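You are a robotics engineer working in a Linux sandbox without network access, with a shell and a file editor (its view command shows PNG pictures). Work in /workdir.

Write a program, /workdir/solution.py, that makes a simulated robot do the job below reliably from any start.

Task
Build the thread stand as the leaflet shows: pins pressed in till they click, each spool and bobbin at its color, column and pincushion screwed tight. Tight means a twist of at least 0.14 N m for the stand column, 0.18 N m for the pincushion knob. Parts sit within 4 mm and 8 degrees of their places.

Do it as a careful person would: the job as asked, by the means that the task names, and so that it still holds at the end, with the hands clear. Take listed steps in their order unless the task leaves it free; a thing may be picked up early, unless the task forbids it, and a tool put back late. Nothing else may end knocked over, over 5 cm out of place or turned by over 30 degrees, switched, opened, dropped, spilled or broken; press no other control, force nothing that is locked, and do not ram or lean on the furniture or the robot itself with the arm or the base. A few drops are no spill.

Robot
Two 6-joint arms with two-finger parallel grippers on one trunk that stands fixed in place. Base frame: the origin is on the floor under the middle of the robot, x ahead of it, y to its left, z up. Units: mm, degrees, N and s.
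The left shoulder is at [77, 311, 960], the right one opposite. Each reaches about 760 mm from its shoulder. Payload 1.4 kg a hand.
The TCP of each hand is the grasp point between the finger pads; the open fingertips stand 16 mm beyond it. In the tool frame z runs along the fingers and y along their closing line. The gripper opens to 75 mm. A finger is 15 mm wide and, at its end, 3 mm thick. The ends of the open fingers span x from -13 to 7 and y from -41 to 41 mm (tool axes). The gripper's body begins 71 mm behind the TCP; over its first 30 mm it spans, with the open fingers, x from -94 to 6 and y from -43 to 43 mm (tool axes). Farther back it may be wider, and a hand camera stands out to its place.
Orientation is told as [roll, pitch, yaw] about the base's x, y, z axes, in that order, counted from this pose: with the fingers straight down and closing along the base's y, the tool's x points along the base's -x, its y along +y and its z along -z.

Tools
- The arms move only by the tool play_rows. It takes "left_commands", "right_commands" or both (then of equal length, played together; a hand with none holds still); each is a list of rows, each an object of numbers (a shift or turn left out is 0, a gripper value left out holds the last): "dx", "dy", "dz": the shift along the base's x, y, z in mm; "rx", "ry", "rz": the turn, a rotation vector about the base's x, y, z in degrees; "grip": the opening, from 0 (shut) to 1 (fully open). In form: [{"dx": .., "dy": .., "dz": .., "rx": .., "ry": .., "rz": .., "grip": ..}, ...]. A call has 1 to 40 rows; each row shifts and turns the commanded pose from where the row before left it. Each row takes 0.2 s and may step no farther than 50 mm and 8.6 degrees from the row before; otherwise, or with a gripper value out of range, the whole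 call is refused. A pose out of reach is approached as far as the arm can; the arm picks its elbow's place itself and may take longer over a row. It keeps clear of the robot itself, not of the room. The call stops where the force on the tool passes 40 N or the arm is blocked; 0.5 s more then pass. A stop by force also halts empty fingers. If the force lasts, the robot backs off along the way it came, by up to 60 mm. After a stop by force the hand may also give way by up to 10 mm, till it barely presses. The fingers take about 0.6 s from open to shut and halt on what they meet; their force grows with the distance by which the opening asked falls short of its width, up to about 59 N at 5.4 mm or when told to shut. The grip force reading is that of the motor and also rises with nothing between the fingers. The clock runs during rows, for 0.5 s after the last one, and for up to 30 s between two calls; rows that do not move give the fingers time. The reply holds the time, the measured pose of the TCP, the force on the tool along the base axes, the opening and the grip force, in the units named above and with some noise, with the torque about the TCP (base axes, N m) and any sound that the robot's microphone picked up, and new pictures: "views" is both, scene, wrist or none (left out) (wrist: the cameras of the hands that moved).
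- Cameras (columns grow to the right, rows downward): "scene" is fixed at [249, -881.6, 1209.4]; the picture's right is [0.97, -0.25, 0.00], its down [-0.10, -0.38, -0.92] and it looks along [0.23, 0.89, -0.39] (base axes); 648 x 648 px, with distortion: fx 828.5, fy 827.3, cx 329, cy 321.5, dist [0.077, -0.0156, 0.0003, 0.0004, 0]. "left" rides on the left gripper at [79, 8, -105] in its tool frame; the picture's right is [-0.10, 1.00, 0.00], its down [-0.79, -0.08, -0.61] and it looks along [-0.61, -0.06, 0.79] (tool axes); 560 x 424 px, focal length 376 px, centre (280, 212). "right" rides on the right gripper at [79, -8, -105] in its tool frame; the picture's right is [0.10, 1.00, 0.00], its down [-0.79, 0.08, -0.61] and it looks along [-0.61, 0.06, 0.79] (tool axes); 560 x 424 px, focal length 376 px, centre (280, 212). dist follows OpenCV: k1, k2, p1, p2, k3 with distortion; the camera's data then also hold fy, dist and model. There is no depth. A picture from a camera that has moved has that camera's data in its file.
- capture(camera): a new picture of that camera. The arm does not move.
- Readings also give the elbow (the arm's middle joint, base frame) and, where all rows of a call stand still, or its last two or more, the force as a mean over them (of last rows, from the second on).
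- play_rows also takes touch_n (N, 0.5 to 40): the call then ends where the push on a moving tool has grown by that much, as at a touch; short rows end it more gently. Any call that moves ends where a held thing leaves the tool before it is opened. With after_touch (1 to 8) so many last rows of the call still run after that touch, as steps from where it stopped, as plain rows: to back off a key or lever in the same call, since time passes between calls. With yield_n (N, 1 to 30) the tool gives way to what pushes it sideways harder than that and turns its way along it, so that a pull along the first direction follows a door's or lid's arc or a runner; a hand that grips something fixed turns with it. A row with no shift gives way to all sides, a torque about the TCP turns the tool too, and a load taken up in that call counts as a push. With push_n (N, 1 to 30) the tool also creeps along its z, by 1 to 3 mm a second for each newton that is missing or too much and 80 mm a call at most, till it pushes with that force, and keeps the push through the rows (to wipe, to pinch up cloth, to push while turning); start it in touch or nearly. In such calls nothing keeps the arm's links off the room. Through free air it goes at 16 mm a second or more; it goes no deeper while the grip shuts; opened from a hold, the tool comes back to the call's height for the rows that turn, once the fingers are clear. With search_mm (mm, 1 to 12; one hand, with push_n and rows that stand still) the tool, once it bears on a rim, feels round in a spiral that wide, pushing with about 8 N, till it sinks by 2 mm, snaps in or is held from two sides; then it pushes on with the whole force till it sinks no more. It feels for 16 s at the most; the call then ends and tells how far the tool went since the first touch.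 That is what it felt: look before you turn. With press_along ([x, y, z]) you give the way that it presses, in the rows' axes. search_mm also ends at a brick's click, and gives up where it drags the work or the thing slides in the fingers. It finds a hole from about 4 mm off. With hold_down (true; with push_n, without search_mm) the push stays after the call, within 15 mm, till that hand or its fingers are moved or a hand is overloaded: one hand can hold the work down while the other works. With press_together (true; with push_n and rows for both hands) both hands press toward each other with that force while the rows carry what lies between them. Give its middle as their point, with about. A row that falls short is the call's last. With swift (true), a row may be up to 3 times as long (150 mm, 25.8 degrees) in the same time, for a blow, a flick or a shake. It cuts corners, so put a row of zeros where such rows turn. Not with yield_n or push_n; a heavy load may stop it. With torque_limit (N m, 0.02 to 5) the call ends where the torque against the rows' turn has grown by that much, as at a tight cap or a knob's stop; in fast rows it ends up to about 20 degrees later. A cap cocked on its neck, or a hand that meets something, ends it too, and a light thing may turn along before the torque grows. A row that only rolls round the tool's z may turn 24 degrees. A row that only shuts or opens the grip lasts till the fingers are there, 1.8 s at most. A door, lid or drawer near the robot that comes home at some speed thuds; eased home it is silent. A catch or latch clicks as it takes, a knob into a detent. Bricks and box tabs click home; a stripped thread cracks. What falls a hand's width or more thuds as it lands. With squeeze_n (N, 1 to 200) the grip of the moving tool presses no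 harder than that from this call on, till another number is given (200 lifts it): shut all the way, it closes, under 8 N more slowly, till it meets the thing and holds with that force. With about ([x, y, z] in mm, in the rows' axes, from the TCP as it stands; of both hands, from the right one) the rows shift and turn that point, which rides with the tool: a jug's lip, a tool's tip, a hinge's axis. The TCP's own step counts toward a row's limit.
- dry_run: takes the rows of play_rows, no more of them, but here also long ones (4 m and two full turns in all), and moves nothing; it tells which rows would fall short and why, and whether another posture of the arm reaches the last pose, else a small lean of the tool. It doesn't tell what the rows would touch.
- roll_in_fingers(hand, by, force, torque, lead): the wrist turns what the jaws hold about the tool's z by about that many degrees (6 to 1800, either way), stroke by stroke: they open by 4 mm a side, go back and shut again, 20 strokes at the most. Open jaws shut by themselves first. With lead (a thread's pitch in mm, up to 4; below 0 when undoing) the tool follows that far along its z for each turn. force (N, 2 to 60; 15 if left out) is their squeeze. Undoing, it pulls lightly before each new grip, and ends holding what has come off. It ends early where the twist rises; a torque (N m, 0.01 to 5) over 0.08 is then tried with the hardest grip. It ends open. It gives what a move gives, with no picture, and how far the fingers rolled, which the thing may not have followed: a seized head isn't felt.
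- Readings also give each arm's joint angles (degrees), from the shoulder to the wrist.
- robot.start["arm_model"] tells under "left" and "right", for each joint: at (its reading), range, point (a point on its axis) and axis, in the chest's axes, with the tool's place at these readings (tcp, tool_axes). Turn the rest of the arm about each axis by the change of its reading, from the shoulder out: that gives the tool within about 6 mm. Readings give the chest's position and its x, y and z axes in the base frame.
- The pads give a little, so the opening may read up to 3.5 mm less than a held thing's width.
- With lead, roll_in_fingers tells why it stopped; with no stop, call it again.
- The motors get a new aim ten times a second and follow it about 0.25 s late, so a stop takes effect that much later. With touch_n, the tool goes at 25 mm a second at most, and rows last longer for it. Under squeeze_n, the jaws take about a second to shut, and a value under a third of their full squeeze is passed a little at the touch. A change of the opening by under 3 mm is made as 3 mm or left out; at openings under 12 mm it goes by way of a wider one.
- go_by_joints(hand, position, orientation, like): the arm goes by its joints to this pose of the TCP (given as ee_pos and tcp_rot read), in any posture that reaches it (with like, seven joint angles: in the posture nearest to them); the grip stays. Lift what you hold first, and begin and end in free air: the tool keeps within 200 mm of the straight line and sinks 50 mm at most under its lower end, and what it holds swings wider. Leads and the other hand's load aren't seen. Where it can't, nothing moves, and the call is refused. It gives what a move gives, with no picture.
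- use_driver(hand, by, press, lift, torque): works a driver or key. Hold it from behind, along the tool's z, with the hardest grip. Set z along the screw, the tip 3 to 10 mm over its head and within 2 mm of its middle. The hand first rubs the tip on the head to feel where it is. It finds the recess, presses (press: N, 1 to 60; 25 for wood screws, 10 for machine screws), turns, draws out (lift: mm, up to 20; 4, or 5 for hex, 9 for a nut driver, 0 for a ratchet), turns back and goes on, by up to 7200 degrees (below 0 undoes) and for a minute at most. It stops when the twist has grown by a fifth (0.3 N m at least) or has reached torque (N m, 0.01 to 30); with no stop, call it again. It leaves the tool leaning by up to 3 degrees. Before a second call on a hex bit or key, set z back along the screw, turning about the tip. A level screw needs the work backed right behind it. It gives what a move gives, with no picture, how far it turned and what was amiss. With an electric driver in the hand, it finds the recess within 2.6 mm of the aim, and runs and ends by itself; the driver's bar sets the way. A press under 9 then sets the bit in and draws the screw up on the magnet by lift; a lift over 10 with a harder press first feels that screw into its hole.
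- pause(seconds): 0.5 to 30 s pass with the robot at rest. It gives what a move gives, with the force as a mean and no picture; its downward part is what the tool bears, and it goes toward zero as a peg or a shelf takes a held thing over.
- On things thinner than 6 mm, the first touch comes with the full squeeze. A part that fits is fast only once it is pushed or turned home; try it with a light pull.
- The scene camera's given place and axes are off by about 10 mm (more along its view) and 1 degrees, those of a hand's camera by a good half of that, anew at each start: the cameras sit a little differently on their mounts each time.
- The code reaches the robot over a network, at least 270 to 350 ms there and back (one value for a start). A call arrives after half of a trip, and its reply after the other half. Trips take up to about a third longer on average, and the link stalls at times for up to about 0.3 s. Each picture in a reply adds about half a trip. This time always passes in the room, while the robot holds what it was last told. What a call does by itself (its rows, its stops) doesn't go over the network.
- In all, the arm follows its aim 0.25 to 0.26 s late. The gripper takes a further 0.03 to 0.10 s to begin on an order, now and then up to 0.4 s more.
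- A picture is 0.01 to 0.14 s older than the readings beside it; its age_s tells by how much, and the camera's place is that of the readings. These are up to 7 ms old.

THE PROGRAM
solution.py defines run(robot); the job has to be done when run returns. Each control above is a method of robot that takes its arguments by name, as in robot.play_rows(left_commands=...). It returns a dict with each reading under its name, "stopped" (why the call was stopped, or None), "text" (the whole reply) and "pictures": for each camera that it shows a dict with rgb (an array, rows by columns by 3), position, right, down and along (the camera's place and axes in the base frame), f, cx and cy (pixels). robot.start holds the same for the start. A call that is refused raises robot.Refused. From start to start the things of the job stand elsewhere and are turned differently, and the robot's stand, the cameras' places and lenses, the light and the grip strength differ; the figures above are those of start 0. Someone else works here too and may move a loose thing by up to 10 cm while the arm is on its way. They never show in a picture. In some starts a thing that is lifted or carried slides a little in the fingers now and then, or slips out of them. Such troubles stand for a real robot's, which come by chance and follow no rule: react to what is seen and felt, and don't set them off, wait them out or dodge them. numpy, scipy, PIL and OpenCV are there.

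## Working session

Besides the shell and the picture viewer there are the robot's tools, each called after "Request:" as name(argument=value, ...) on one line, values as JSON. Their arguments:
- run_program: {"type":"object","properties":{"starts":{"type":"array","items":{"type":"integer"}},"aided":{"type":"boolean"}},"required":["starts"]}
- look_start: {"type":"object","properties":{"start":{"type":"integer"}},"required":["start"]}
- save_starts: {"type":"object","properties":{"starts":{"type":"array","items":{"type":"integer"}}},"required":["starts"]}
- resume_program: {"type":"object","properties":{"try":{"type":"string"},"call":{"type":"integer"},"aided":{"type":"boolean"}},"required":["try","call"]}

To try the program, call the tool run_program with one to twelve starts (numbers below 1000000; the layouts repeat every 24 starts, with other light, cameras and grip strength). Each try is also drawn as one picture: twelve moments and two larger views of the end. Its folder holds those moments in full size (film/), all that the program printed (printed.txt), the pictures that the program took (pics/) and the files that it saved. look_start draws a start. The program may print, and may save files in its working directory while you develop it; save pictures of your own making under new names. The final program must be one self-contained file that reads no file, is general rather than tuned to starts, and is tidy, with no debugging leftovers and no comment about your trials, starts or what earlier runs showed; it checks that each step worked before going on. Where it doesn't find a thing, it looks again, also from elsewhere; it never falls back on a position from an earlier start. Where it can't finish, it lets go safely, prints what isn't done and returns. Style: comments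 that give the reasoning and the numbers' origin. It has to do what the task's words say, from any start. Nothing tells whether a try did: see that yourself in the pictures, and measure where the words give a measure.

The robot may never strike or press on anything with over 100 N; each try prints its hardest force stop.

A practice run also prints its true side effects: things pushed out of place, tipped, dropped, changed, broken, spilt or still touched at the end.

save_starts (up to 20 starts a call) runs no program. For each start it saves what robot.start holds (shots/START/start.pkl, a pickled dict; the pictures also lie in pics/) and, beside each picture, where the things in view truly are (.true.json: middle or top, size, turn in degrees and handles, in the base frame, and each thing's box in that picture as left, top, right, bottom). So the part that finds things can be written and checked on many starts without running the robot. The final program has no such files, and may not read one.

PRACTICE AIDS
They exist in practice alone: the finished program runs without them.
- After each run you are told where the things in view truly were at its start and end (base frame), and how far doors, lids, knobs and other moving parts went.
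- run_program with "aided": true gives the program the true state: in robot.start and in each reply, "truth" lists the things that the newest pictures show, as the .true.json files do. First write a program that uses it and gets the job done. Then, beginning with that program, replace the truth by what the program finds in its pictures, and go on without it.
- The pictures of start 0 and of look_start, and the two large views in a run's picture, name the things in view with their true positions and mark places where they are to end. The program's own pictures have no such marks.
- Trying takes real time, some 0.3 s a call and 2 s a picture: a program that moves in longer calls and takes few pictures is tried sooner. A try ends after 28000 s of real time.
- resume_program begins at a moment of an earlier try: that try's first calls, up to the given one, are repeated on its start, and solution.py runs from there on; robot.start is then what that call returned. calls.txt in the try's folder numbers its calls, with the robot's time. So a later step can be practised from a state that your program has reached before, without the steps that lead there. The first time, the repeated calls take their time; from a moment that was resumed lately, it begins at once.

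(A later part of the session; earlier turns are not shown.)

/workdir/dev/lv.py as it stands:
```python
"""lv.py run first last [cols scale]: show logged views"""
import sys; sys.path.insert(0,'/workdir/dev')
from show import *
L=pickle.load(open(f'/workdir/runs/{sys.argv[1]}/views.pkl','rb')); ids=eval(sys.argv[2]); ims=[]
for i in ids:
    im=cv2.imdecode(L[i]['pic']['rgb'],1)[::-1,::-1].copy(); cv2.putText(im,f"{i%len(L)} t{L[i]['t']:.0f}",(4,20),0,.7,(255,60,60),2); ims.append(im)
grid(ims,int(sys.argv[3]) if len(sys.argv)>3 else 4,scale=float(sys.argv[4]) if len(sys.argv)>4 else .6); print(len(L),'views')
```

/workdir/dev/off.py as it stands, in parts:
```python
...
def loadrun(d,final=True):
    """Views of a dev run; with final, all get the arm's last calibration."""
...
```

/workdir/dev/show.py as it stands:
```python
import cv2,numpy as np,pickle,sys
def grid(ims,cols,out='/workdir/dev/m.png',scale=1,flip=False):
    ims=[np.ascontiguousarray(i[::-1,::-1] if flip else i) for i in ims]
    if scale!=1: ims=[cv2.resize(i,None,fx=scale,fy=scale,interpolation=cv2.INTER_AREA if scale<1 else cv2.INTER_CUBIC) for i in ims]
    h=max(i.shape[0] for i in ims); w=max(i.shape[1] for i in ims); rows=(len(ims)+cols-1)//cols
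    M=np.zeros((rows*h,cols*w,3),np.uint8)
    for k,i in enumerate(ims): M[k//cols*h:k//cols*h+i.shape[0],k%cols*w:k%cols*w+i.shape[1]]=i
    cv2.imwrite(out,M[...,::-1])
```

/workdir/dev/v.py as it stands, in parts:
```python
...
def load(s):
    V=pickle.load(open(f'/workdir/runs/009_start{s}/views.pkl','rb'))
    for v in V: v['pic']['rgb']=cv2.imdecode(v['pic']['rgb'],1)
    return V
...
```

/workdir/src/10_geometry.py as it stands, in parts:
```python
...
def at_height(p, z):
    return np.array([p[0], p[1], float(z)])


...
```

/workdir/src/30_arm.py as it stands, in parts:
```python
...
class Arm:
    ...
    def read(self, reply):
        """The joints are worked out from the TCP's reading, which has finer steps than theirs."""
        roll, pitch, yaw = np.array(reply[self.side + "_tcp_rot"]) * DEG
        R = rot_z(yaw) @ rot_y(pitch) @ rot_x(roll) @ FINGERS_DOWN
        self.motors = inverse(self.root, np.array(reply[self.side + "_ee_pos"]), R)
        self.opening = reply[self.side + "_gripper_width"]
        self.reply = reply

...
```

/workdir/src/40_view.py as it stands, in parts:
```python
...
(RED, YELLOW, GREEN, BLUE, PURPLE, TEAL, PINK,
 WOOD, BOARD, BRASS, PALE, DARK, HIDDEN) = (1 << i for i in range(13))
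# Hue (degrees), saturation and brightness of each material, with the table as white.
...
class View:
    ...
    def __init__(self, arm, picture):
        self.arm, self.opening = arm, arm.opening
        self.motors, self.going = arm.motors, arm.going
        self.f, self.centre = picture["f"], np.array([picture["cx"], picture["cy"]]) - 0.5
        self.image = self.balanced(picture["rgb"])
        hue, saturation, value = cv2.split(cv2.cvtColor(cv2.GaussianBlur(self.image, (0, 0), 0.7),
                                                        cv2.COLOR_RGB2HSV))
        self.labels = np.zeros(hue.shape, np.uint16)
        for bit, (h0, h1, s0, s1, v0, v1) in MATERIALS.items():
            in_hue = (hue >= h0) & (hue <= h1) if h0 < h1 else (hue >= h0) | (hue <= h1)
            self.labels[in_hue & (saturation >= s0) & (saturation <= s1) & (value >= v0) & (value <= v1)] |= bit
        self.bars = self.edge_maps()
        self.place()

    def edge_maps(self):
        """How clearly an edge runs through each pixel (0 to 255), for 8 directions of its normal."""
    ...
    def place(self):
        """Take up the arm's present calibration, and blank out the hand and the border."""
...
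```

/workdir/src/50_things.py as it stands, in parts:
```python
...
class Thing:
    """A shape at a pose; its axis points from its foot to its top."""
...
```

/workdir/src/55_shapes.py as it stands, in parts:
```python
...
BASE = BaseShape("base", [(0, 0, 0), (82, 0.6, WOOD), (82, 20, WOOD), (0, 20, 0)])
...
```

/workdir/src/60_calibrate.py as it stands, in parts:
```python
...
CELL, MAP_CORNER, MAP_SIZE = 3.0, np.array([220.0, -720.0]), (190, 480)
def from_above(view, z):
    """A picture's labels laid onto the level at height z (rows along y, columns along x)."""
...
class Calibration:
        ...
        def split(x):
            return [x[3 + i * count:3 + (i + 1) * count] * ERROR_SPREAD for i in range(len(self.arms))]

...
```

Request:
run_program(starts=[9,12,13,14,15,16,17,19,20,21,22,23], aided=true)

```text
start 9: the program ran to its end; ended at 124 s after 34 calls; force stops 0; side effects: none; picture: runs/028_start9/film.png
truly, at the start (base frame, mm): thread stand base middle [588.0, -52.0, 767.0], turned -93.0 degrees; embroidery spool middle [588.0, 256.0, 780.0], turned -79.0 degrees; bobbin middle [395.0, 226.0, 760.0], turned -92.0 degrees; embroidery spool middle [452.0, 164.0, 780.0], turned -106.0 degrees; bobbin middle [482.0, 274.0, 764.0], turned 31.0 degrees; embroidery spool middle [525.0, 147.0, 780.0], turned -172.0 degrees; bobbin middle [406.0, 332.0, 760.0], turned 78.0 degrees; embroidery spool middle [573.0, 370.0, 772.0], turned -142.0 degrees; bobbin middle [417.0, 267.0, 764.0], turned -67.0 degrees; embroidery spool middle [548.0, 188.0, 780.0], turned 79.0 degrees; bobbin middle [445.0, 94.0, 756.0], turned -93.0 degrees; notions dish middle [365.0, -427.0, 764.0], turned -97.0 degrees; thimble middle [347.0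, -191.0, 758.0], turned 86.0 degrees; spool pin middle [533.0, -232.0, 799.0], turned 90.0 degrees; spool pin middle [533.0, -269.0, 799.0], turned 90.0 degrees; spool pin middle [533.0, -306.0, 799.0], turned 90.0 degrees
truly, at the end (base frame, mm): thread stand base middle [588.0, -52.0, 767.0], turned -93.0 degrees; embroidery spool middle [588.0, 256.0, 780.0], turned -79.0 degrees; bobbin middle [395.0, 226.0, 760.0], turned -92.0 degrees; embroidery spool middle [525.0, 147.0, 780.0], turned -172.0 degrees; bobbin middle [406.0, 332.0, 760.0], turned 78.0 degrees; embroidery spool middle [548.0, 188.0, 780.0], turned 79.0 degrees; bobbin middle [445.0, 94.0, 756.0], turned -93.0 degrees; notions dish middle [365.0, -427.0, 764.0], turned -97.0 degrees; thimble middle [347.0, -191.0, 758.0], turned 86.0 degrees; spool pin middle [533.0, -232.0, 799.0], turned 90.0 degrees; spool pin middle [533.0, -269.0, 799.0], turned 90.0 degrees; spool pin middle [533.0, -306.0, 799.0], turned 90.0 degrees; spool pin middle [533.0, -343.0, 799.0], turned 90.0 degrees; spool pin middle [533.0, -380.0, 799.0], turned 90.0 degrees; stand column middle [456.0, -401.0, 812.0], turned 90.0 degrees; pincushion knob middle [445.0, -228.0, 783.0], turned 111.0 degrees

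start 12: the program ran to its end; ended at 118 s after 34 calls; force stops 0; side effects: none; picture: runs/028_start12/film.png
truly, at the start (base frame, mm): thread stand base middle [587.0, 143.0, 767.0], turned -94.0 degrees; embroidery spool middle [550.0, 400.0, 780.0], turned 90.0 degrees; bobbin middle [452.0, 320.0, 764.0], turned -95.0 degrees; embroidery spool middle [497.0, 299.0, 780.0], turned 119.0 degrees; bobbin middle [490.0, 400.0, 764.0], turned 90.0 degrees; embroidery spool middle [618.0, 262.0, 764.0], turned -91.0 degrees; bobbin middle [406.0, 446.0, 764.0], turned -43.0 degrees; embroidery spool middle [576.0, 475.0, 780.0], turned 1.0 degrees; bobbin middle [430.0, 400.0, 764.0], turned 90.0 degrees; embroidery spool middle [521.0, 354.0, 780.0], turned -76.0 degrees; bobbin middle [460.0, 243.0, 760.0], turned 128.0 degrees; notions dish middle [382.0, -43.0, 765.0], turned 150.0 degrees; thimble middle [487.0, -174.0, 769.0], turned -78.0 degrees; spool pin middle [527.0, -85.0, 799.0], turned 81.0 degrees; spool pin middle [522.0, -122.0, 799.0], turned 81.0 degrees; spool pin middle [516.0, -158.0, 799.0], turned 81.0 degrees
truly, at the end (base frame, mm): thread stand base middle [587.0, 143.0, 767.0], turned -94.0 degrees; embroidery spool middle [550.0, 400.0, 780.0], turned 90.0 degrees; bobbin middle [452.0, 320.0, 764.0], turned -95.0 degrees; embroidery spool middle [497.0, 299.0, 780.0], turned 119.0 degrees; bobbin middle [490.0, 400.0, 764.0], turned 90.0 degrees; embroidery spool middle [618.0, 262.0, 764.0], turned -91.0 degrees; bobbin middle [406.0, 446.0, 764.0], turned -43.0 degrees; embroidery spool middle [576.0, 475.0, 780.0], turned 1.0 degrees; bobbin middle [430.0, 400.0, 764.0], turned 90.0 degrees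; embroidery spool middle [521.0, 354.0, 780.0], turned -76.0 degrees; bobbin middle [460.0, 243.0, 760.0], turned 128.0 degrees; notions dish middle [382.0, -43.0, 765.0], turned 150.0 degrees; thimble middle [487.0, -174.0, 769.0], turned -78.0 degrees; spool pin middle [527.0, -85.0, 799.0], turned 81.0 degrees; spool pin middle [522.0, -122.0, 799.0], turned 81.0 degrees; spool pin middle [516.0, -158.0, 799.0], turned 81.0 degrees

start 13: the program ran to its end; ended at 125 s after 34 calls; force stops 0; side effects: none; picture: runs/028_start13/film.png
truly, at the start (base frame, mm): thread stand base middle [439.0, 111.0, 767.0], turned -105.0 degrees; embroidery spool middle [546.0, 390.0, 780.0], turned 64.0 degrees; bobbin middle [425.0, 345.0, 764.0], turned 82.0 degrees; embroidery spool middle [440.0, 293.0, 780.0], turned -155.0 degrees; bobbin middle [492.0, 386.0, 764.0], turned 85.0 degrees; embroidery spool middle [535.0, 269.0, 780.0], turned 82.0 degrees; bobbin middle [424.0, 476.0, 764.0], turned -53.0 degrees; embroidery spool middle [516.0, 438.0, 780.0], turned 147.0 degrees; bobbin middle [414.0, 421.0, 764.0], turned 57.0 degrees; embroidery spool middle [519.0, 339.0, 780.0], turned -11.0 degrees; bobbin middle [350.0, 287.0, 756.0], turned -170.0 degrees; notions dish middle [368.0, -122.0, 765.0], turned 25.0 degrees; thimble middle [445.0, -231.0, 769.0], turned 169.0 degrees; spool pin middle [482.0, -98.0, 799.0], turned 93.0 degrees; spool pin middle [483.0, -135.0, 799.0], turned 93.0 degrees; spool pin middle [485.0, -172.0, 799.0], turned 93.0 degrees
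truly, at the end (base frame, mm): thread stand base middle [439.0, 111.0, 767.0], turned -105.0 degrees; embroidery spool middle [546.0, 390.0, 780.0], turned 64.0 degrees; bobbin middle [425.0, 345.0, 764.0], turned 82.0 degrees; embroidery spool middle [440.0, 293.0, 780.0], turned -155.0 degrees; bobbin middle [492.0, 386.0, 764.0], turned 85.0 degrees; embroidery spool middle [535.0, 269.0, 780.0], turned 82.0 degrees; bobbin middle [424.0, 476.0, 764.0], turned -53.0 degrees; embroidery spool middle [516.0, 438.0, 780.0], turned 147.0 degrees; bobbin middle [414.0, 421.0, 764.0], turned 57.0 degrees; embroidery spool middle [519.0, 339.0, 780.0], turned -11.0 degrees; bobbin middle [350.0, 287.0, 756.0], turned -170.0 degrees; notions dish middle [368.0, -122.0, 765.0], turned 25.0 degrees; thimble middle [445.0, -231.0, 769.0], turned 169.0 degrees; spool pin middle [482.0, -98.0, 799.0], turned 93.0 degrees; spool pin middle [483.0, -135.0, 799.0], turned 93.0 degrees; spool pin middle [485.0, -172.0, 799.0], turned 93.0 degrees

start 14: the program ran to its end; ended at 121 s after 34 calls; force stops 0; side effects: none; picture: runs/028_start14/film.png
truly, at the start (base frame, mm): thread stand base middle [528.0, 148.0, 767.0], turned 173.0 degrees; embroidery spool middle [562.0, 449.0, 780.0], turned 91.0 degrees; bobbin middle [408.0, 368.0, 761.0], turned 15.0 degrees; embroidery spool middle [465.0, 321.0, 780.0], turned -45.0 degrees; bobbin middle [481.0, 460.0, 764.0], turned -26.0 degrees; embroidery spool middle [565.0, 329.0, 780.0], turned 91.0 degrees; bobbin middle [421.0, 534.0, 764.0], turned -74.0 degrees; embroidery spool middle [566.0, 537.0, 780.0], turned 45.0 degrees; bobbin middle [426.0, 467.0, 764.0], turned -160.0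 degrees; embroidery spool middle [503.0, 383.0, 780.0], turned 3.0 degrees; bobbin middle [410.0, 298.0, 761.0], turned 1.0 degrees; notions dish middle [410.0, -51.0, 765.0], turned 92.0 degrees; thimble middle [557.0, -186.0, 761.0], turned 83.0 degrees; spool pin middle [512.0, -46.0, 799.0], turned 92.0 degrees; spool pin middle [513.0, -83.0, 799.0], turned 92.0 degrees; spool pin middle [515.0, -120.0, 799.0], turned 92.0 degrees
truly, at the end (base frame, mm): thread stand base middle [528.0, 148.0, 767.0], turned 173.0 degrees; embroidery spool middle [562.0, 449.0, 780.0], turned 91.0 degrees; bobbin middle [408.0, 368.0, 761.0], turned 15.0 degrees; embroidery spool middle [465.0, 321.0, 780.0], turned -45.0 degrees; bobbin middle [481.0, 460.0, 764.0], turned -26.0 degrees; embroidery spool middle [565.0, 329.0, 780.0], turned 91.0 degrees; bobbin middle [421.0, 534.0, 764.0], turned -74.0 degrees; embroidery spool middle [566.0, 537.0, 780.0], turned 45.0 degrees; bobbin middle [426.0, 467.0, 764.0], turned -160.0 degrees; embroidery spool middle [503.0, 383.0, 780.0], turned 3.0 degrees; bobbin middle [410.0, 298.0, 761.0], turned 1.0 degrees; notions dish middle [410.0, -51.0, 765.0], turned 92.0 degrees; thimble middle [557.0, -186.0, 761.0], turned 83.0 degrees; spool pin middle [512.0, -46.0, 799.0], turned 92.0 degrees; spool pin middle [513.0, -83.0, 799.0], turned 92.0 degrees; spool pin middle [515.0, -120.0, 799.0], turned 92.0 degrees

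start 15: the program ran to its end; ended at 117 s after 34 calls; force stops 0; side effects: none; picture: runs/028_start15/film.png
truly, at the start (base frame, mm): thread stand base middle [617.0, -32.0, 767.0], turned -100.0 degrees; embroidery spool middle [606.0, 236.0, 780.0], turned 90.0 degrees; bobbin middle [487.0, 175.0, 764.0], turned 90.0 degrees; embroidery spool middle [528.0, 140.0, 780.0], turned -106.0 degrees; bobbin middle [546.0, 236.0, 764.0], turned 90.0 degrees; embroidery spool middle [626.0, 139.0, 780.0], turned -59.0 degrees; bobbin middle [473.0, 269.0, 764.0], turned 99.0 degrees; embroidery spool middle [592.0, 282.0, 780.0], turned 78.0 degrees; bobbin middle [486.0, 235.0, 764.0], turned 90.0 degrees; embroidery spool middle [598.0, 187.0, 780.0], turned 77.0 degrees; bobbin middle [470.0, 91.0, 764.0], turned -151.0 degrees; notions dish middle [438.0, -184.0, 765.0], turned -141.0 degrees; thimble middle [549.0, -411.0, 769.0], turned -19.0 degrees; spool pin middle [571.0, -334.0, 799.0], turned 91.0 degrees; spool pin middle [572.0, -371.0, 799.0], turned 91.0 degrees; stand column middle [495.0, -393.0, 812.0], turned 91.0 degrees
truly, at the end (base frame, mm): thread stand base middle [617.0, -32.0, 767.0], turned -100.0 degrees; embroidery spool middle [606.0, 236.0, 780.0], turned 90.0 degrees; bobbin middle [487.0, 175.0, 764.0], turned 90.0 degrees; embroidery spool middle [528.0, 140.0, 780.0], turned -106.0 degrees; bobbin middle [546.0, 236.0, 764.0], turned 90.0 degrees; embroidery spool middle [626.0, 139.0, 780.0], turned -59.0 degrees; bobbin middle [473.0, 269.0, 764.0], turned 99.0 degrees; embroidery spool middle [592.0, 282.0, 780.0], turned 78.0 degrees; bobbin middle [486.0, 235.0, 764.0], turned 90.0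 degrees; embroidery spool middle [598.0, 187.0, 780.0], turned 77.0 degrees; bobbin middle [470.0, 91.0, 764.0], turned -151.0 degrees; notions dish middle [438.0, -184.0, 765.0], turned -141.0 degrees; thimble middle [549.0, -411.0, 769.0], turned -19.0 degrees; spool pin middle [570.0, -223.0, 799.0], turned 91.0 degrees; spool pin middle [570.0, -260.0, 799.0], turned 91.0 degrees; spool pin middle [571.0, -297.0, 799.0], turned 91.0 degrees

start 16: the program ran to its end; ended at 128 s after 34 calls; force stops 0; side effects: none; picture: runs/028_start16/film.png
truly, at the start (base frame, mm): thread stand base middle [506.0, 51.0, 767.0], turned -81.0 degrees; embroidery spool middle [571.0, 383.0, 763.0], turned 88.0 degrees; bobbin middle [413.0, 299.0, 764.0], turned 42.0 degrees; embroidery spool middle [426.0, 227.0, 780.0], turned 86.0 degrees; bobbin middle [449.0, 374.0, 764.0], turned -148.0 degrees; embroidery spool middle [486.0, 223.0, 780.0], turned 86.0 degrees; bobbin middle [380.0, 470.0, 756.0], turned -75.0 degrees; embroidery spool middle [525.0, 465.0, 763.0], turned -178.0 degrees; bobbin middle [406.0, 350.0, 764.0], turned 77.0 degrees; embroidery spool middle [471.0, 284.0, 780.0], turned 7.0 degrees; bobbin middle [358.0, 265.0, 764.0], turned 45.0 degrees; notions dish middle [316.0, -83.0, 765.0], turned -171.0 degrees; thimble middle [488.0, -304.0, 769.0], turned 75.0 degrees; spool pin middle [482.0, -126.0, 799.0], turned 90.0 degrees; spool pin middle [482.0, -163.0, 799.0], turned 90.0 degrees; spool pin middle [482.0, -200.0, 799.0], turned 90.0 degrees
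truly, at the end (base frame, mm): thread stand base middle [506.0, 51.0, 767.0], turned -81.0 degrees; notions dish middle [316.0, -83.0, 765.0], turned -171.0 degrees; thimble middle [488.0, -304.0, 769.0], turned 75.0 degrees; spool pin middle [482.0, -126.0, 799.0], turned 90.0 degrees; spool pin middle [482.0, -163.0, 799.0], turned 90.0 degrees; spool pin middle [482.0, -200.0, 799.0], turned 90.0 degrees; spool pin middle [482.0, -237.0, 799.0], turned 90.0 degrees; spool pin middle [482.0, -274.0, 799.0], turned 90.0 degrees; stand column middle [405.0, -295.0, 812.0], turned 90.0 degrees; pincushion knob middle [416.0, -233.0, 783.0], turned 153.0 degrees; spool board middle [432.0, 317.0, 754.0], turned -94.0 degrees; pin board middle [410.0, -200.0, 764.0], turned -90.0 degrees

start 17: the program ran to its end; ended at 131 s after 34 calls; force stops 0; side effects: none; picture: runs/028_start17/film.png
truly, at the start (base frame, mm): thread stand base middle [514.0, 9.0, 767.0], turned 90.0 degrees; embroidery spool middle [575.0, 361.0, 763.0], turned -95.0 degrees; bobbin middle [352.0, 254.0, 764.0], turned 86.0 degrees; embroidery spool middle [437.0, 204.0, 780.0], turned 60.0 degrees; bobbin middle [437.0, 336.0, 764.0], turned 121.0 degrees; embroidery spool middle [500.0, 180.0, 780.0], turned 90.0 degrees; bobbin middle [523.0, 423.0, 756.0], turned -81.0 degrees; embroidery spool middle [457.0, 423.0, 772.0], turned 97.0 degrees; bobbin middle [370.0, 320.0, 764.0], turned -30.0 degrees; embroidery spool middle [529.0, 223.0, 780.0], turned -178.0 degrees; bobbin middle [380.0, 180.0, 764.0], turned 90.0 degrees; notions dish middle [344.0, -173.0, 765.0], turned -100.0 degrees; thimble middle [459.0, -287.0, 769.0], turned -1.0 degrees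; spool pin middle [503.0, -192.0, 799.0], turned 85.0 degrees; spool pin middle [500.0, -229.0, 799.0], turned 85.0 degrees; spool pin middle [496.0, -266.0, 799.0], turned 85.0 degrees
truly, at the end (base frame, mm): thread stand base middle [514.0, 9.0, 767.0], turned 90.0 degrees; embroidery spool middle [575.0, 361.0, 763.0], turned -95.0 degrees; bobbin middle [352.0, 254.0, 764.0], turned 86.0 degrees; embroidery spool middle [437.0, 204.0, 780.0], turned 60.0 degrees; bobbin middle [437.0, 336.0, 764.0], turned 121.0 degrees; embroidery spool middle [500.0, 180.0, 780.0], turned 90.0 degrees; bobbin middle [523.0, 423.0, 756.0], turned -81.0 degrees; embroidery spool middle [457.0, 423.0, 772.0], turned 97.0 degrees; bobbin middle [370.0, 320.0, 764.0], turned -30.0 degrees; embroidery spool middle [529.0, 223.0, 780.0], turned -178.0 degrees; bobbin middle [380.0, 180.0, 764.0], turned 90.0 degrees; notions dish middle [344.0, -173.0, 765.0], turned -100.0 degrees; thimble middle [459.0, -287.0, 769.0], turned -1.0 degrees; spool pin middle [503.0, -192.0, 799.0], turned 85.0 degrees; spool pin middle [500.0, -229.0, 799.0], turned 85.0 degrees; spool pin middle [496.0, -266.0, 799.0], turned 85.0 degrees

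start 19: the program ran to its end; ended at 127 s after 34 calls; force stops 0; side effects: none; picture: runs/028_start19/film.png
truly, at the start (base frame, mm): thread stand base middle [461.0, 71.0, 767.0], turned -171.0 degrees; embroidery spool middle [575.0, 372.0, 763.0], turned -87.0 degrees; bobbin middle [380.0, 290.0, 764.0], turned 90.0 degrees; embroidery spool middle [460.0, 236.0, 780.0], turned -19.0 degrees; bobbin middle [427.0, 319.0, 764.0], turned 29.0 degrees; embroidery spool middle [514.0, 227.0, 780.0], turned 122.0 degrees; bobbin middle [359.0, 406.0, 764.0], turned -61.0 degrees; embroidery spool middle [504.0, 472.0, 772.0], turned 102.0 degrees; bobbin middle [411.0, 365.0, 764.0], turned -45.0 degrees; embroidery spool middle [500.0, 290.0, 780.0], turned 90.0 degrees; bobbin middle [380.0, 230.0, 764.0], turned 90.0 degrees; notions dish middle [354.0, -116.0, 765.0], turned 17.0 degrees; thimble middle [453.0, -121.0, 769.0], turned 38.0 degrees; spool pin middle [504.0, -141.0, 799.0], turned 77.0 degrees; spool pin middle [496.0, -177.0, 799.0], turned 77.0 degrees; spool pin middle [480.0, -249.0, 799.0], turned 77.0 degrees
truly, at the end (base frame, mm): thread stand base middle [461.0, 71.0, 767.0], turned -171.0 degrees; embroidery spool middle [575.0, 372.0, 763.0], turned -87.0 degrees; bobbin middle [380.0, 290.0, 764.0], turned 90.0 degrees; embroidery spool middle [460.0, 236.0, 780.0], turned -19.0 degrees; bobbin middle [427.0, 319.0, 764.0], turned 29.0 degrees; embroidery spool middle [514.0, 227.0, 780.0], turned 122.0 degrees; bobbin middle [359.0, 406.0, 764.0], turned -61.0 degrees; embroidery spool middle [504.0, 472.0, 772.0], turned 102.0 degrees; bobbin middle [411.0, 365.0, 764.0], turned -45.0 degrees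; embroidery spool middle [500.0, 290.0, 780.0], turned 90.0 degrees; bobbin middle [380.0, 230.0, 764.0], turned 90.0 degrees; notions dish middle [354.0, -116.0, 765.0], turned 17.0 degrees; thimble middle [453.0, -121.0, 769.0], turned 38.0 degrees; spool pin middle [504.0, -141.0, 799.0], turned 77.0 degrees; spool pin middle [496.0, -177.0, 799.0], turned 77.0 degrees; spool pin middle [488.0, -213.0, 799.0], turned 77.0 degrees

start 20: the program ran to its end; ended at 126 s after 34 calls; force stops 0; side effects: none; picture: runs/028_start20/film.png
truly, at the start (base frame, mm): thread stand base middle [489.0, 112.0, 767.0], turned -147.0 degrees; embroidery spool middle [609.0, 401.0, 763.0], turned 80.0 degrees; bobbin middle [406.0, 337.0, 764.0], turned 176.0 degrees; embroidery spool middle [490.0, 280.0, 780.0], turned 90.0 degrees; bobbin middle [490.0, 400.0, 764.0], turned 90.0 degrees; embroidery spool middle [550.0, 280.0, 780.0], turned 90.0 degrees; bobbin middle [470.0, 488.0, 764.0], turned -134.0 degrees; embroidery spool middle [544.0, 483.0, 780.0], turned 0.0 degrees; bobbin middle [430.0, 400.0, 764.0], turned 90.0 degrees; embroidery spool middle [541.0, 342.0, 780.0], turned -73.0 degrees; bobbin middle [384.0, 308.0, 760.0], turned 88.0 degrees; notions dish middle [374.0, -63.0, 765.0], turned 86.0 degrees; thimble middle [466.0, -146.0, 769.0], turned -23.0 degrees; spool pin middle [516.0, -66.0, 799.0], turned 95.0 degrees; spool pin middle [519.0, -103.0, 799.0], turned 95.0 degrees; spool pin middle [523.0, -139.0, 799.0], turned 95.0 degrees
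truly, at the end (base frame, mm): thread stand base middle [489.0, 112.0, 767.0], turned -147.0 degrees; embroidery spool middle [609.0, 401.0, 763.0], turned 80.0 degrees; bobbin middle [406.0, 337.0, 764.0], turned 176.0 degrees; embroidery spool middle [490.0, 280.0, 780.0], turned 90.0 degrees; bobbin middle [490.0, 400.0, 764.0], turned 90.0 degrees; embroidery spool middle [550.0, 280.0, 780.0], turned 90.0 degrees; bobbin middle [470.0, 488.0, 764.0], turned -134.0 degrees; embroidery spool middle [544.0, 483.0, 780.0], turned 0.0 degrees; bobbin middle [430.0, 400.0, 764.0], turned 90.0 degrees; embroidery spool middle [541.0, 342.0, 780.0], turned -73.0 degrees; bobbin middle [384.0, 308.0, 760.0], turned 88.0 degrees; notions dish middle [374.0, -63.0, 765.0], turned 86.0 degrees; thimble middle [466.0, -146.0, 769.0], turned -23.0 degrees; spool pin middle [516.0, -66.0, 799.0], turned 95.0 degrees; spool pin middle [519.0, -103.0, 799.0], turned 95.0 degrees; spool pin middle [523.0, -139.0, 799.0], turned 95.0 degrees

start 21: the program ran to its end; ended at 126 s after 34 calls; force stops 0; side effects: none; picture: runs/028_start21/film.png
truly, at the start (base frame, mm): thread stand base middle [498.0, -9.0, 767.0], turned 10.0 degrees; embroidery spool middle [546.0, 312.0, 772.0], turned -177.0 degrees; bobbin middle [380.0, 240.0, 764.0], turned 90.0 degrees; embroidery spool middle [427.0, 175.0, 780.0], turned 177.0 degrees; bobbin middle [440.0, 300.0, 764.0], turned 90.0 degrees; embroidery spool middle [522.0, 199.0, 780.0], turned -1.0 degrees; bobbin middle [408.0, 355.0, 764.0], turned 54.0 degrees; embroidery spool middle [518.0, 419.0, 763.0], turned -179.0 degrees; bobbin middle [380.0, 313.0, 764.0], turned 81.0 degrees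; embroidery spool middle [500.0, 240.0, 780.0], turned 90.0 degrees; bobbin middle [380.0, 180.0, 764.0], turned 90.0 degrees; notions dish middle [309.0, -208.0, 764.0], turned 37.0 degrees; thimble middle [449.0, -177.0, 769.0], turned -84.0 degrees; spool pin middle [482.0, -176.0, 799.0], turned 90.0 degrees; spool pin middle [482.0, -213.0, 799.0], turned 90.0 degrees; spool pin middle [482.0, -250.0, 799.0], turned 90.0 degrees
truly, at the end (base frame, mm): thread stand base middle [498.0, -9.0, 767.0], turned 10.0 degrees; embroidery spool middle [546.0, 312.0, 772.0], turned -177.0 degrees; bobbin middle [380.0, 240.0, 764.0], turned 90.0 degrees; embroidery spool middle [427.0, 175.0, 780.0], turned 177.0 degrees; bobbin middle [440.0, 300.0, 764.0], turned 90.0 degrees; embroidery spool middle [522.0, 199.0, 780.0], turned -1.0 degrees; bobbin middle [408.0, 355.0, 764.0], turned 54.0 degrees; embroidery spool middle [518.0, 419.0, 763.0], turned -179.0 degrees; bobbin middle [380.0, 313.0, 764.0], turned 81.0 degrees; embroidery spool middle [500.0, 240.0, 780.0], turned 90.0 degrees; bobbin middle [380.0, 180.0, 764.0], turned 90.0 degrees; notions dish middle [309.0, -208.0, 764.0], turned 37.0 degrees; thimble middle [449.0, -177.0, 769.0], turned -84.0 degrees; spool pin middle [482.0, -176.0, 799.0], turned 90.0 degrees; spool pin middle [482.0, -213.0, 799.0], turned 90.0 degrees; spool pin middle [482.0, -250.0, 799.0], turned 90.0 degrees

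start 22: the program ran to its end; ended at 119 s after 34 calls; force stops 0; side effects: none; picture: runs/028_start22/film.png
truly, at the start (base frame, mm): thread stand base middle [518.0, 125.0, 767.0], turned -8.0 degrees; embroidery spool middle [595.0, 435.0, 780.0], turned 165.0 degrees; bobbin middle [490.0, 352.0, 764.0], turned 71.0 degrees; embroidery spool middle [526.0, 300.0, 780.0], turned -38.0 degrees; bobbin middle [549.0, 445.0, 764.0], turned 147.0 degrees; embroidery spool middle [611.0, 286.0, 780.0], turned -159.0 degrees; bobbin middle [474.0, 524.0, 756.0], turned -107.0 degrees; embroidery spool middle [573.0, 509.0, 772.0], turned 33.0 degrees; bobbin middle [495.0, 397.0, 764.0], turned -109.0 degrees; embroidery spool middle [600.0, 340.0, 780.0], turned 90.0 degrees; bobbin middle [480.0, 280.0, 764.0], turned 90.0 degrees; notions dish middle [471.0, -38.0, 765.0], turned -34.0 degrees; thimble middle [420.0, -240.0, 769.0], turned 93.0 degrees; spool pin middle [552.0, -65.0, 799.0], turned 93.0 degrees; spool pin middle [554.0, -102.0, 799.0], turned 93.0 degrees; spool pin middle [556.0, -139.0, 799.0], turned 93.0 degrees
truly, at the end (base frame, mm): thread stand base middle [518.0, 125.0, 767.0], turned -8.0 degrees; embroidery spool middle [595.0, 435.0, 780.0], turned 165.0 degrees; bobbin middle [490.0, 352.0, 764.0], turned 71.0 degrees; embroidery spool middle [526.0, 300.0, 780.0], turned -38.0 degrees; bobbin middle [549.0, 445.0, 764.0], turned 147.0 degrees; embroidery spool middle [611.0, 286.0, 780.0], turned -159.0 degrees; bobbin middle [474.0, 524.0, 756.0], turned -107.0 degrees; embroidery spool middle [573.0, 509.0, 772.0], turned 33.0 degrees; bobbin middle [495.0, 397.0, 764.0], turned -109.0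 degrees; embroidery spool middle [600.0, 340.0, 780.0], turned 90.0 degrees; bobbin middle [480.0, 280.0, 764.0], turned 90.0 degrees; notions dish middle [471.0, -38.0, 765.0], turned -34.0 degrees; thimble middle [420.0, -240.0, 769.0], turned 93.0 degrees; spool pin middle [552.0, -65.0, 799.0], turned 93.0 degrees; spool pin middle [554.0, -102.0, 799.0], turned 93.0 degrees; spool pin middle [556.0, -139.0, 799.0], turned 93.0 degrees

start 23: the program ran to its end; ended at 124 s after 34 calls; force stops 0; side effects: none; picture: runs/028_start23/film.png
truly, at the start (base frame, mm): thread stand base middle [511.0, 38.0, 767.0], turned 174.0 degrees; embroidery spool middle [500.0, 300.0, 780.0], turned 90.0 degrees; bobbin middle [380.0, 240.0, 764.0], turned 90.0 degrees; embroidery spool middle [449.0, 168.0, 780.0], turned -112.0 degrees; bobbin middle [399.0, 310.0, 764.0], turned 141.0 degrees; embroidery spool middle [500.0, 180.0, 780.0], turned 90.0 degrees; bobbin middle [380.0, 360.0, 764.0], turned 90.0 degrees; embroidery spool middle [541.0, 415.0, 772.0], turned -173.0 degrees; bobbin middle [361.0, 326.0, 764.0], turned -86.0 degrees; embroidery spool middle [506.0, 252.0, 780.0], turned -32.0 degrees; bobbin middle [362.0, 151.0, 764.0], turned -27.0 degrees; notions dish middle [318.0, -122.0, 762.0], turned -46.0 degrees; spool pin middle [442.0, -185.0, 799.0], turned 97.0 degrees; spool pin middle [446.0, -222.0, 799.0], turned 97.0 degrees; spool pin middle [451.0, -259.0, 799.0], turned 97.0 degrees; spool pin middle [455.0, -296.0, 799.0], turned 97.0 degrees
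truly, at the end (base frame, mm): thread stand base middle [511.0, 38.0, 767.0], turned 174.0 degrees; embroidery spool middle [500.0, 300.0, 780.0], turned 90.0 degrees; bobbin middle [380.0, 240.0, 764.0], turned 90.0 degrees; embroidery spool middle [449.0, 168.0, 780.0], turned -112.0 degrees; bobbin middle [399.0, 310.0, 764.0], turned 141.0 degrees; embroidery spool middle [500.0, 180.0, 780.0], turned 90.0 degrees; bobbin middle [380.0, 360.0, 764.0], turned 90.0 degrees; embroidery spool middle [541.0, 415.0, 772.0], turned -173.0 degrees; bobbin middle [361.0, 326.0, 764.0], turned -86.0 degrees; embroidery spool middle [506.0, 252.0, 780.0], turned -32.0 degrees; bobbin middle [362.0, 151.0, 764.0], turned -27.0 degrees; notions dish middle [318.0, -122.0, 762.0], turned -46.0 degrees; thimble middle [358.0, -305.0, 769.0], turned -61.0 degrees; spool pin middle [442.0, -185.0, 799.0], turned 97.0 degrees; spool pin middle [446.0, -222.0, 799.0], turned 97.0 degrees; spool pin middle [455.0, -296.0, 799.0], turned 97.0 degrees
```

```bash
cd /workdir && for s in 9 12 13 14 15 16 17 19 20 21 22 23; do echo "$s $(grep -v real runs/028_start$s/out.txt | sed 's/\(miss 0\.[0-9][0-9]\)[0-9]*/\1/' | tr '\n' '|' | cut -c1-200)"; done; python - <<'E'
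import pickle,glob,json
seen={}
for d in glob.glob('/workdir/runs/02[78]_start*')+glob.glob('/workdir/runs/015_start*'):
    s=int(d.split('start')[1])
    for v in pickle.load(open(d+'/views.pkl','rb')):
        for t in v['truth'] or []:
            if any(k in t['name'] for k in('leaflet','board','cushion')): seen[s,t['name']]=t
for (s,n),t in sorted(seen.items()): print(s,n,t['centre'],t['size'],t['yaw'],t['tilt'],t['foot_top_z'])
E
python dev/lv.py 028_start9 'range(16)' 4 .55
```

```text
9 0000000000001001380 1 320 1 320 1 380 1 380 1 320 1 66 miss 0.44 88.4|380 1 320 1 290 1 320 1 320 1 380 1 79 miss 0.80 118.9|
12 1000111100000000380 1 380 1 380 1 290 1 290 1 290 1 88 miss 0.62 84.8|380 1 380 1 320 1 350 1 380 1 380 1 48 miss 0.64 111.9|
13 0000111100000001320 1 380 1 320 1 260 1 260 1 380 1 135 miss 0.56 87.7|320 1 290 1 320 1 380 1 380 1 290 1 88 miss 0.62 117.0|
14 0000111100000000290 1 380 1 380 1 380 1 380 1 290 1 103 miss 0.61 86.7|380 1 380 1 320 1 320 1 380 1 380 1 59 miss 0.59 114.1|
15 0000101000001101380 1 320 1 320 1 350 1 380 1 380 1 58 miss 0.59 83.1|380 1 380 1 380 1 380 1 320 1 380 1 63 miss 0.66 110.8|
16 0000111100001010380 1 380 1 380 1 290 1 290 1 290 1 103 miss 0.51 90.8|290 1 320 1 380 1 380 1 320 1 290 1 86 miss 0.67 122.1|
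17 0000101100001011320 1 380 1 380 1 290 1 290 1 290 1 98 miss 0.50 90.8|380 1 290 1 290 1 290 1 380 1 380 1 92 miss 0.56 124.7|
19 0000111100001001320 1 380 1 380 1 290 1 260 1 260 1 111 miss 0.58 88.2|380 1 290 1 290 1 290 1 380 1 380 1 93 miss 0.64 120.7|
20 1000111100000000320 1 260 1 290 1 380 1 380 1 380 1 106 miss 0.62 88.4|320 1 320 1 380 1 320 1 380 1 320 1 68 miss 0.62 118.2|
21 0000101100001011320 1 380 1 380 1 380 1 290 1 290 1 96 miss 0.60 89.3|320 1 290 1 380 1 380 1 380 1 290 1 103 miss 0.66 120.7|
22 0000111100000000320 1 320 1 290 1 380 1 380 1 290 1 103 miss 0.41 81.9|320 1 380 1 380 1 380 1 320 1 380 1 60 miss 0.43 111.9|
23 0000101100001011290 1 380 1 380 1 380 1 290 1 290 1 103 miss 0.43 89.2|380 1 320 1 290 1 320 1 320 1 380 1 78 miss 0.55 118.4|
28 views
```

View /workdir/dev/m.png

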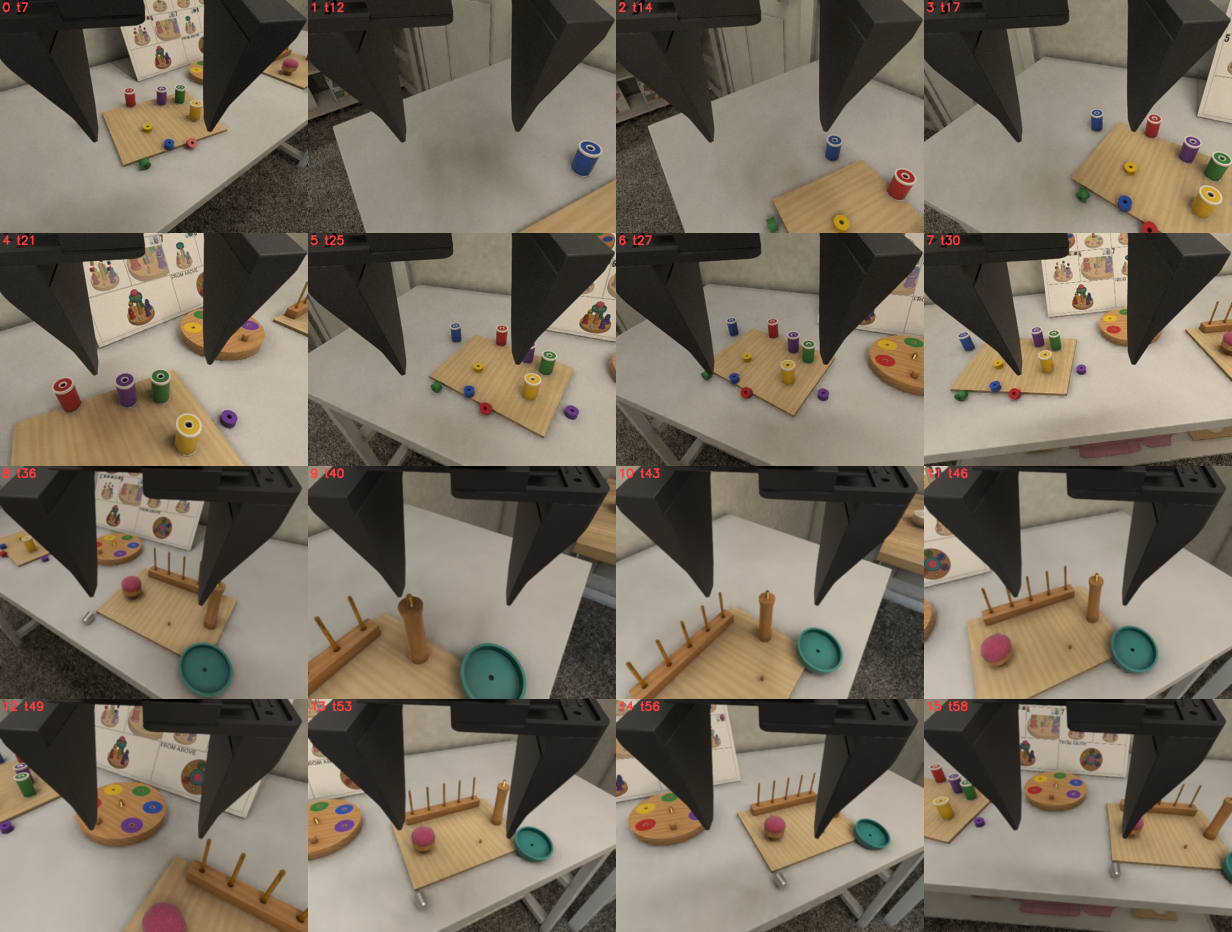

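```bash
cd /workdir && cat >> dev/off.py <<'E'
def survey(s):
    """Survey views of a layout, calibrated, with all truths."""
    d=glob.glob(f'/workdir/runs/02[78]_start{s}'); d=sorted(d)[-1].split('/')[-1]
    arms,views=loadrun(d); S=pickle.load(open(f'/workdir/runs/{d}/state.pkl','rb'))
    for h,a in arms.items(): a.errors=S['arms'][h][0]
    for w in views: w.place()
    base=Thing(BASE,*S['things']['base'][1:]); T={}
    from alltruth import ALL
    for t in ALL[s]+[t for w in views for t in w.truth]: T[(t['name'],tuple(t['centre']))]=t
    T=list(T.values()); shift=at_height(base.p-np.array([t for t in T if 'base' in t['name']][0]['centre']),0)
    for t in T: t['p']=np.array(t['centre'])+shift
    return arms,views,base,T
LAYOUTS=[s for s in range(24) if s!=18]
E
cat > dev/d1.py <<'E'
from off import *
gx,gy=np.meshgrid(MAP_CORNER[0]+CELL*np.arange(MAP_SIZE[0]),MAP_CORNER[1]+CELL*np.arange(MAP_SIZE[1]))
def votes(views,z,tests):
    hits=np.zeros((len(tests),)+gx.shape,np.float32); seen=0
    for w in views:
        L=from_above(w,z); wt=(L&HIDDEN==0)*np.minimum(1,350**2/((gx-w.eye[0])**2+(gy-w.eye[1])**2+(z-w.eye[2])**2))**1.5
        seen=seen+wt
        for h,m in zip(hits,tests): h+=wt*(L&m>0)
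    return hits/(seen+.25),seen
ims=[]
for s in eval(sys.argv[1]):
    arms,views,base,T=survey(s)
    (b,wd,r,y,g,bl,pu,te,pk),seen=votes(views,759,[BOARD,WOOD,RED,YELLOW,GREEN,BLUE,PURPLE,TEAL,PINK]); (pa,),_=votes(views,750,[PALE])
    br=sum(votes(views,z,[BRASS])[0][0] for z in(800,812,824))/3
    A=np.dstack([b,wd,pa*.8]); B=np.dstack([r+y+.6*pu+pk,g+y+te+.5*pk,bl+pu+te+.5*pk])+br[...,None]
    ims+=[(np.clip(x,0,1)*255).astype(np.uint8).transpose(1,0,2)[::-1,::-1] for x in(A,B)]
grid(ims,2,scale=1.4)
E
cd dev && time python d1.py '[9,0,14,8]'
```

```text
real	0m4.182s
user	0m3.982s
sys	0m0.430s
```

View /workdir/dev/m.png

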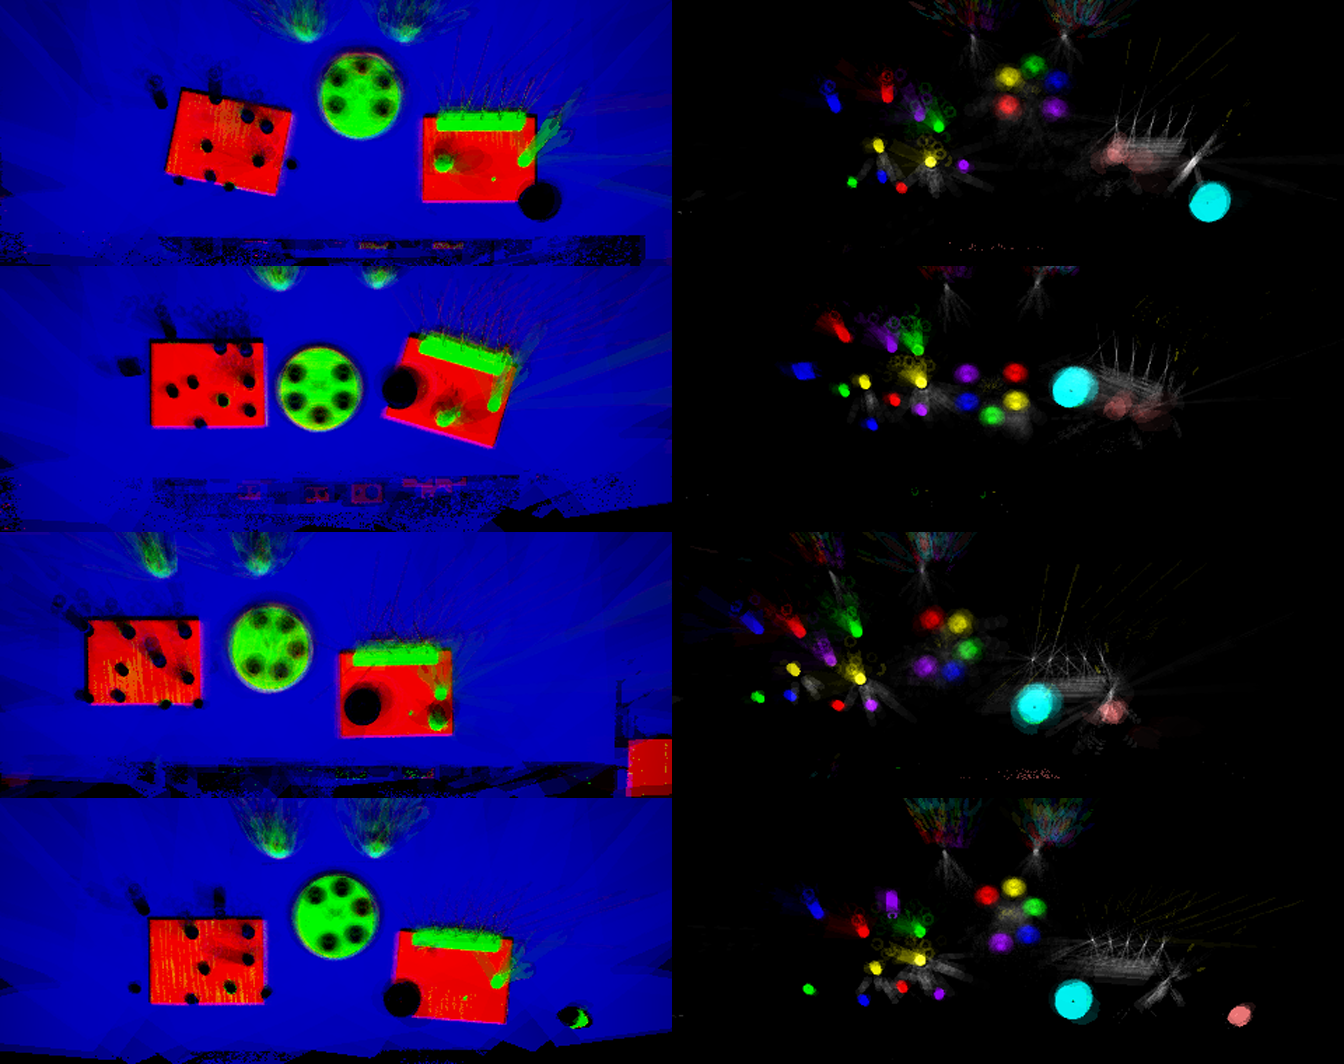

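```bash
cd /workdir && python - <<'E'
import re
s=open('src/40_view.py').read()
s=s.replace(""" WOOD, BOARD, BRASS, PALE, DARK, HIDDEN) = (1 << i for i in range(13))""",""" WOOD, BOARD, BRASS, PALE, DARK, GREY_SPOT, WARM_SPOT, HIDDEN) = (1 << i for i in range(15))""")
s=s.replace("""        self.bars = self.edge_maps()
""","""        # Bare metal has no steady colour, but it stands out from what is round it.
        small = np.clip(self.image[::2, ::2] * 170, 0, 255).astype(np.uint8)
        contrast = self.image - cv2.resize(cv2.medianBlur(small, 25), hue.shape[::-1]) / np.float32(170)
        self.labels[(abs(contrast).max(2) > 0.13) & (saturation < 0.25)] |= GREY_SPOT
        self.labels[(contrast[..., 2] < -0.12) & (saturation > 0.35) & (hue > 25) & (hue < 60)] |= WARM_SPOT
        self.bars = self.edge_maps()
""")
open('src/40_view.py','w').write(s)
E
cat > dev/d1.py <<'E'
from off import *
gx,gy=np.meshgrid(MAP_CORNER[0]+CELL*np.arange(MAP_SIZE[0]),MAP_CORNER[1]+CELL*np.arange(MAP_SIZE[1]))
def votes(views,z,tests):
    hits=np.zeros((len(tests),)+gx.shape,np.float32); seen=0
    for w in views:
        L=from_above(w,z); wt=(L&HIDDEN==0)*np.minimum(1,350**2/((gx-w.eye[0])**2+(gy-w.eye[1])**2+(z-w.eye[2])**2))**1.5
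        seen=seen+wt
        for h,m in zip(hits,tests): h+=wt*(L&m>0)
    return hits/(seen+.25),seen
ims=[]
for s in eval(sys.argv[1]):
    arms,views,base,T=survey(s)
    (g,),seen=votes(views,761,[GREY_SPOT])
    br=sum(votes(views,z,[WARM_SPOT])[0][0] for z in(800,810,820,830))/4
    A=np.dstack([br,br,g]); A[...,1]=(br+g)/1.5
    im=np.ascontiguousarray((np.clip(A,0,1)*255).astype(np.uint8))
    for t in T:
        if t['name']=='thimble': cv2.circle(im,tuple(((t['p'][:2]-MAP_CORNER)/CELL).astype(int).tolist()),9,(255,0,0),1)
    ims+=[im.transpose(1,0,2)[::-1,::-1][:,160:]]
grid(ims,3,scale=1.4)
E
cd dev && time python d1.py '[9,0,14,8,4,10,1,2,5]'
```

```text
real	0m11.255s
user	0m11.055s
sys	0m0.521s
```

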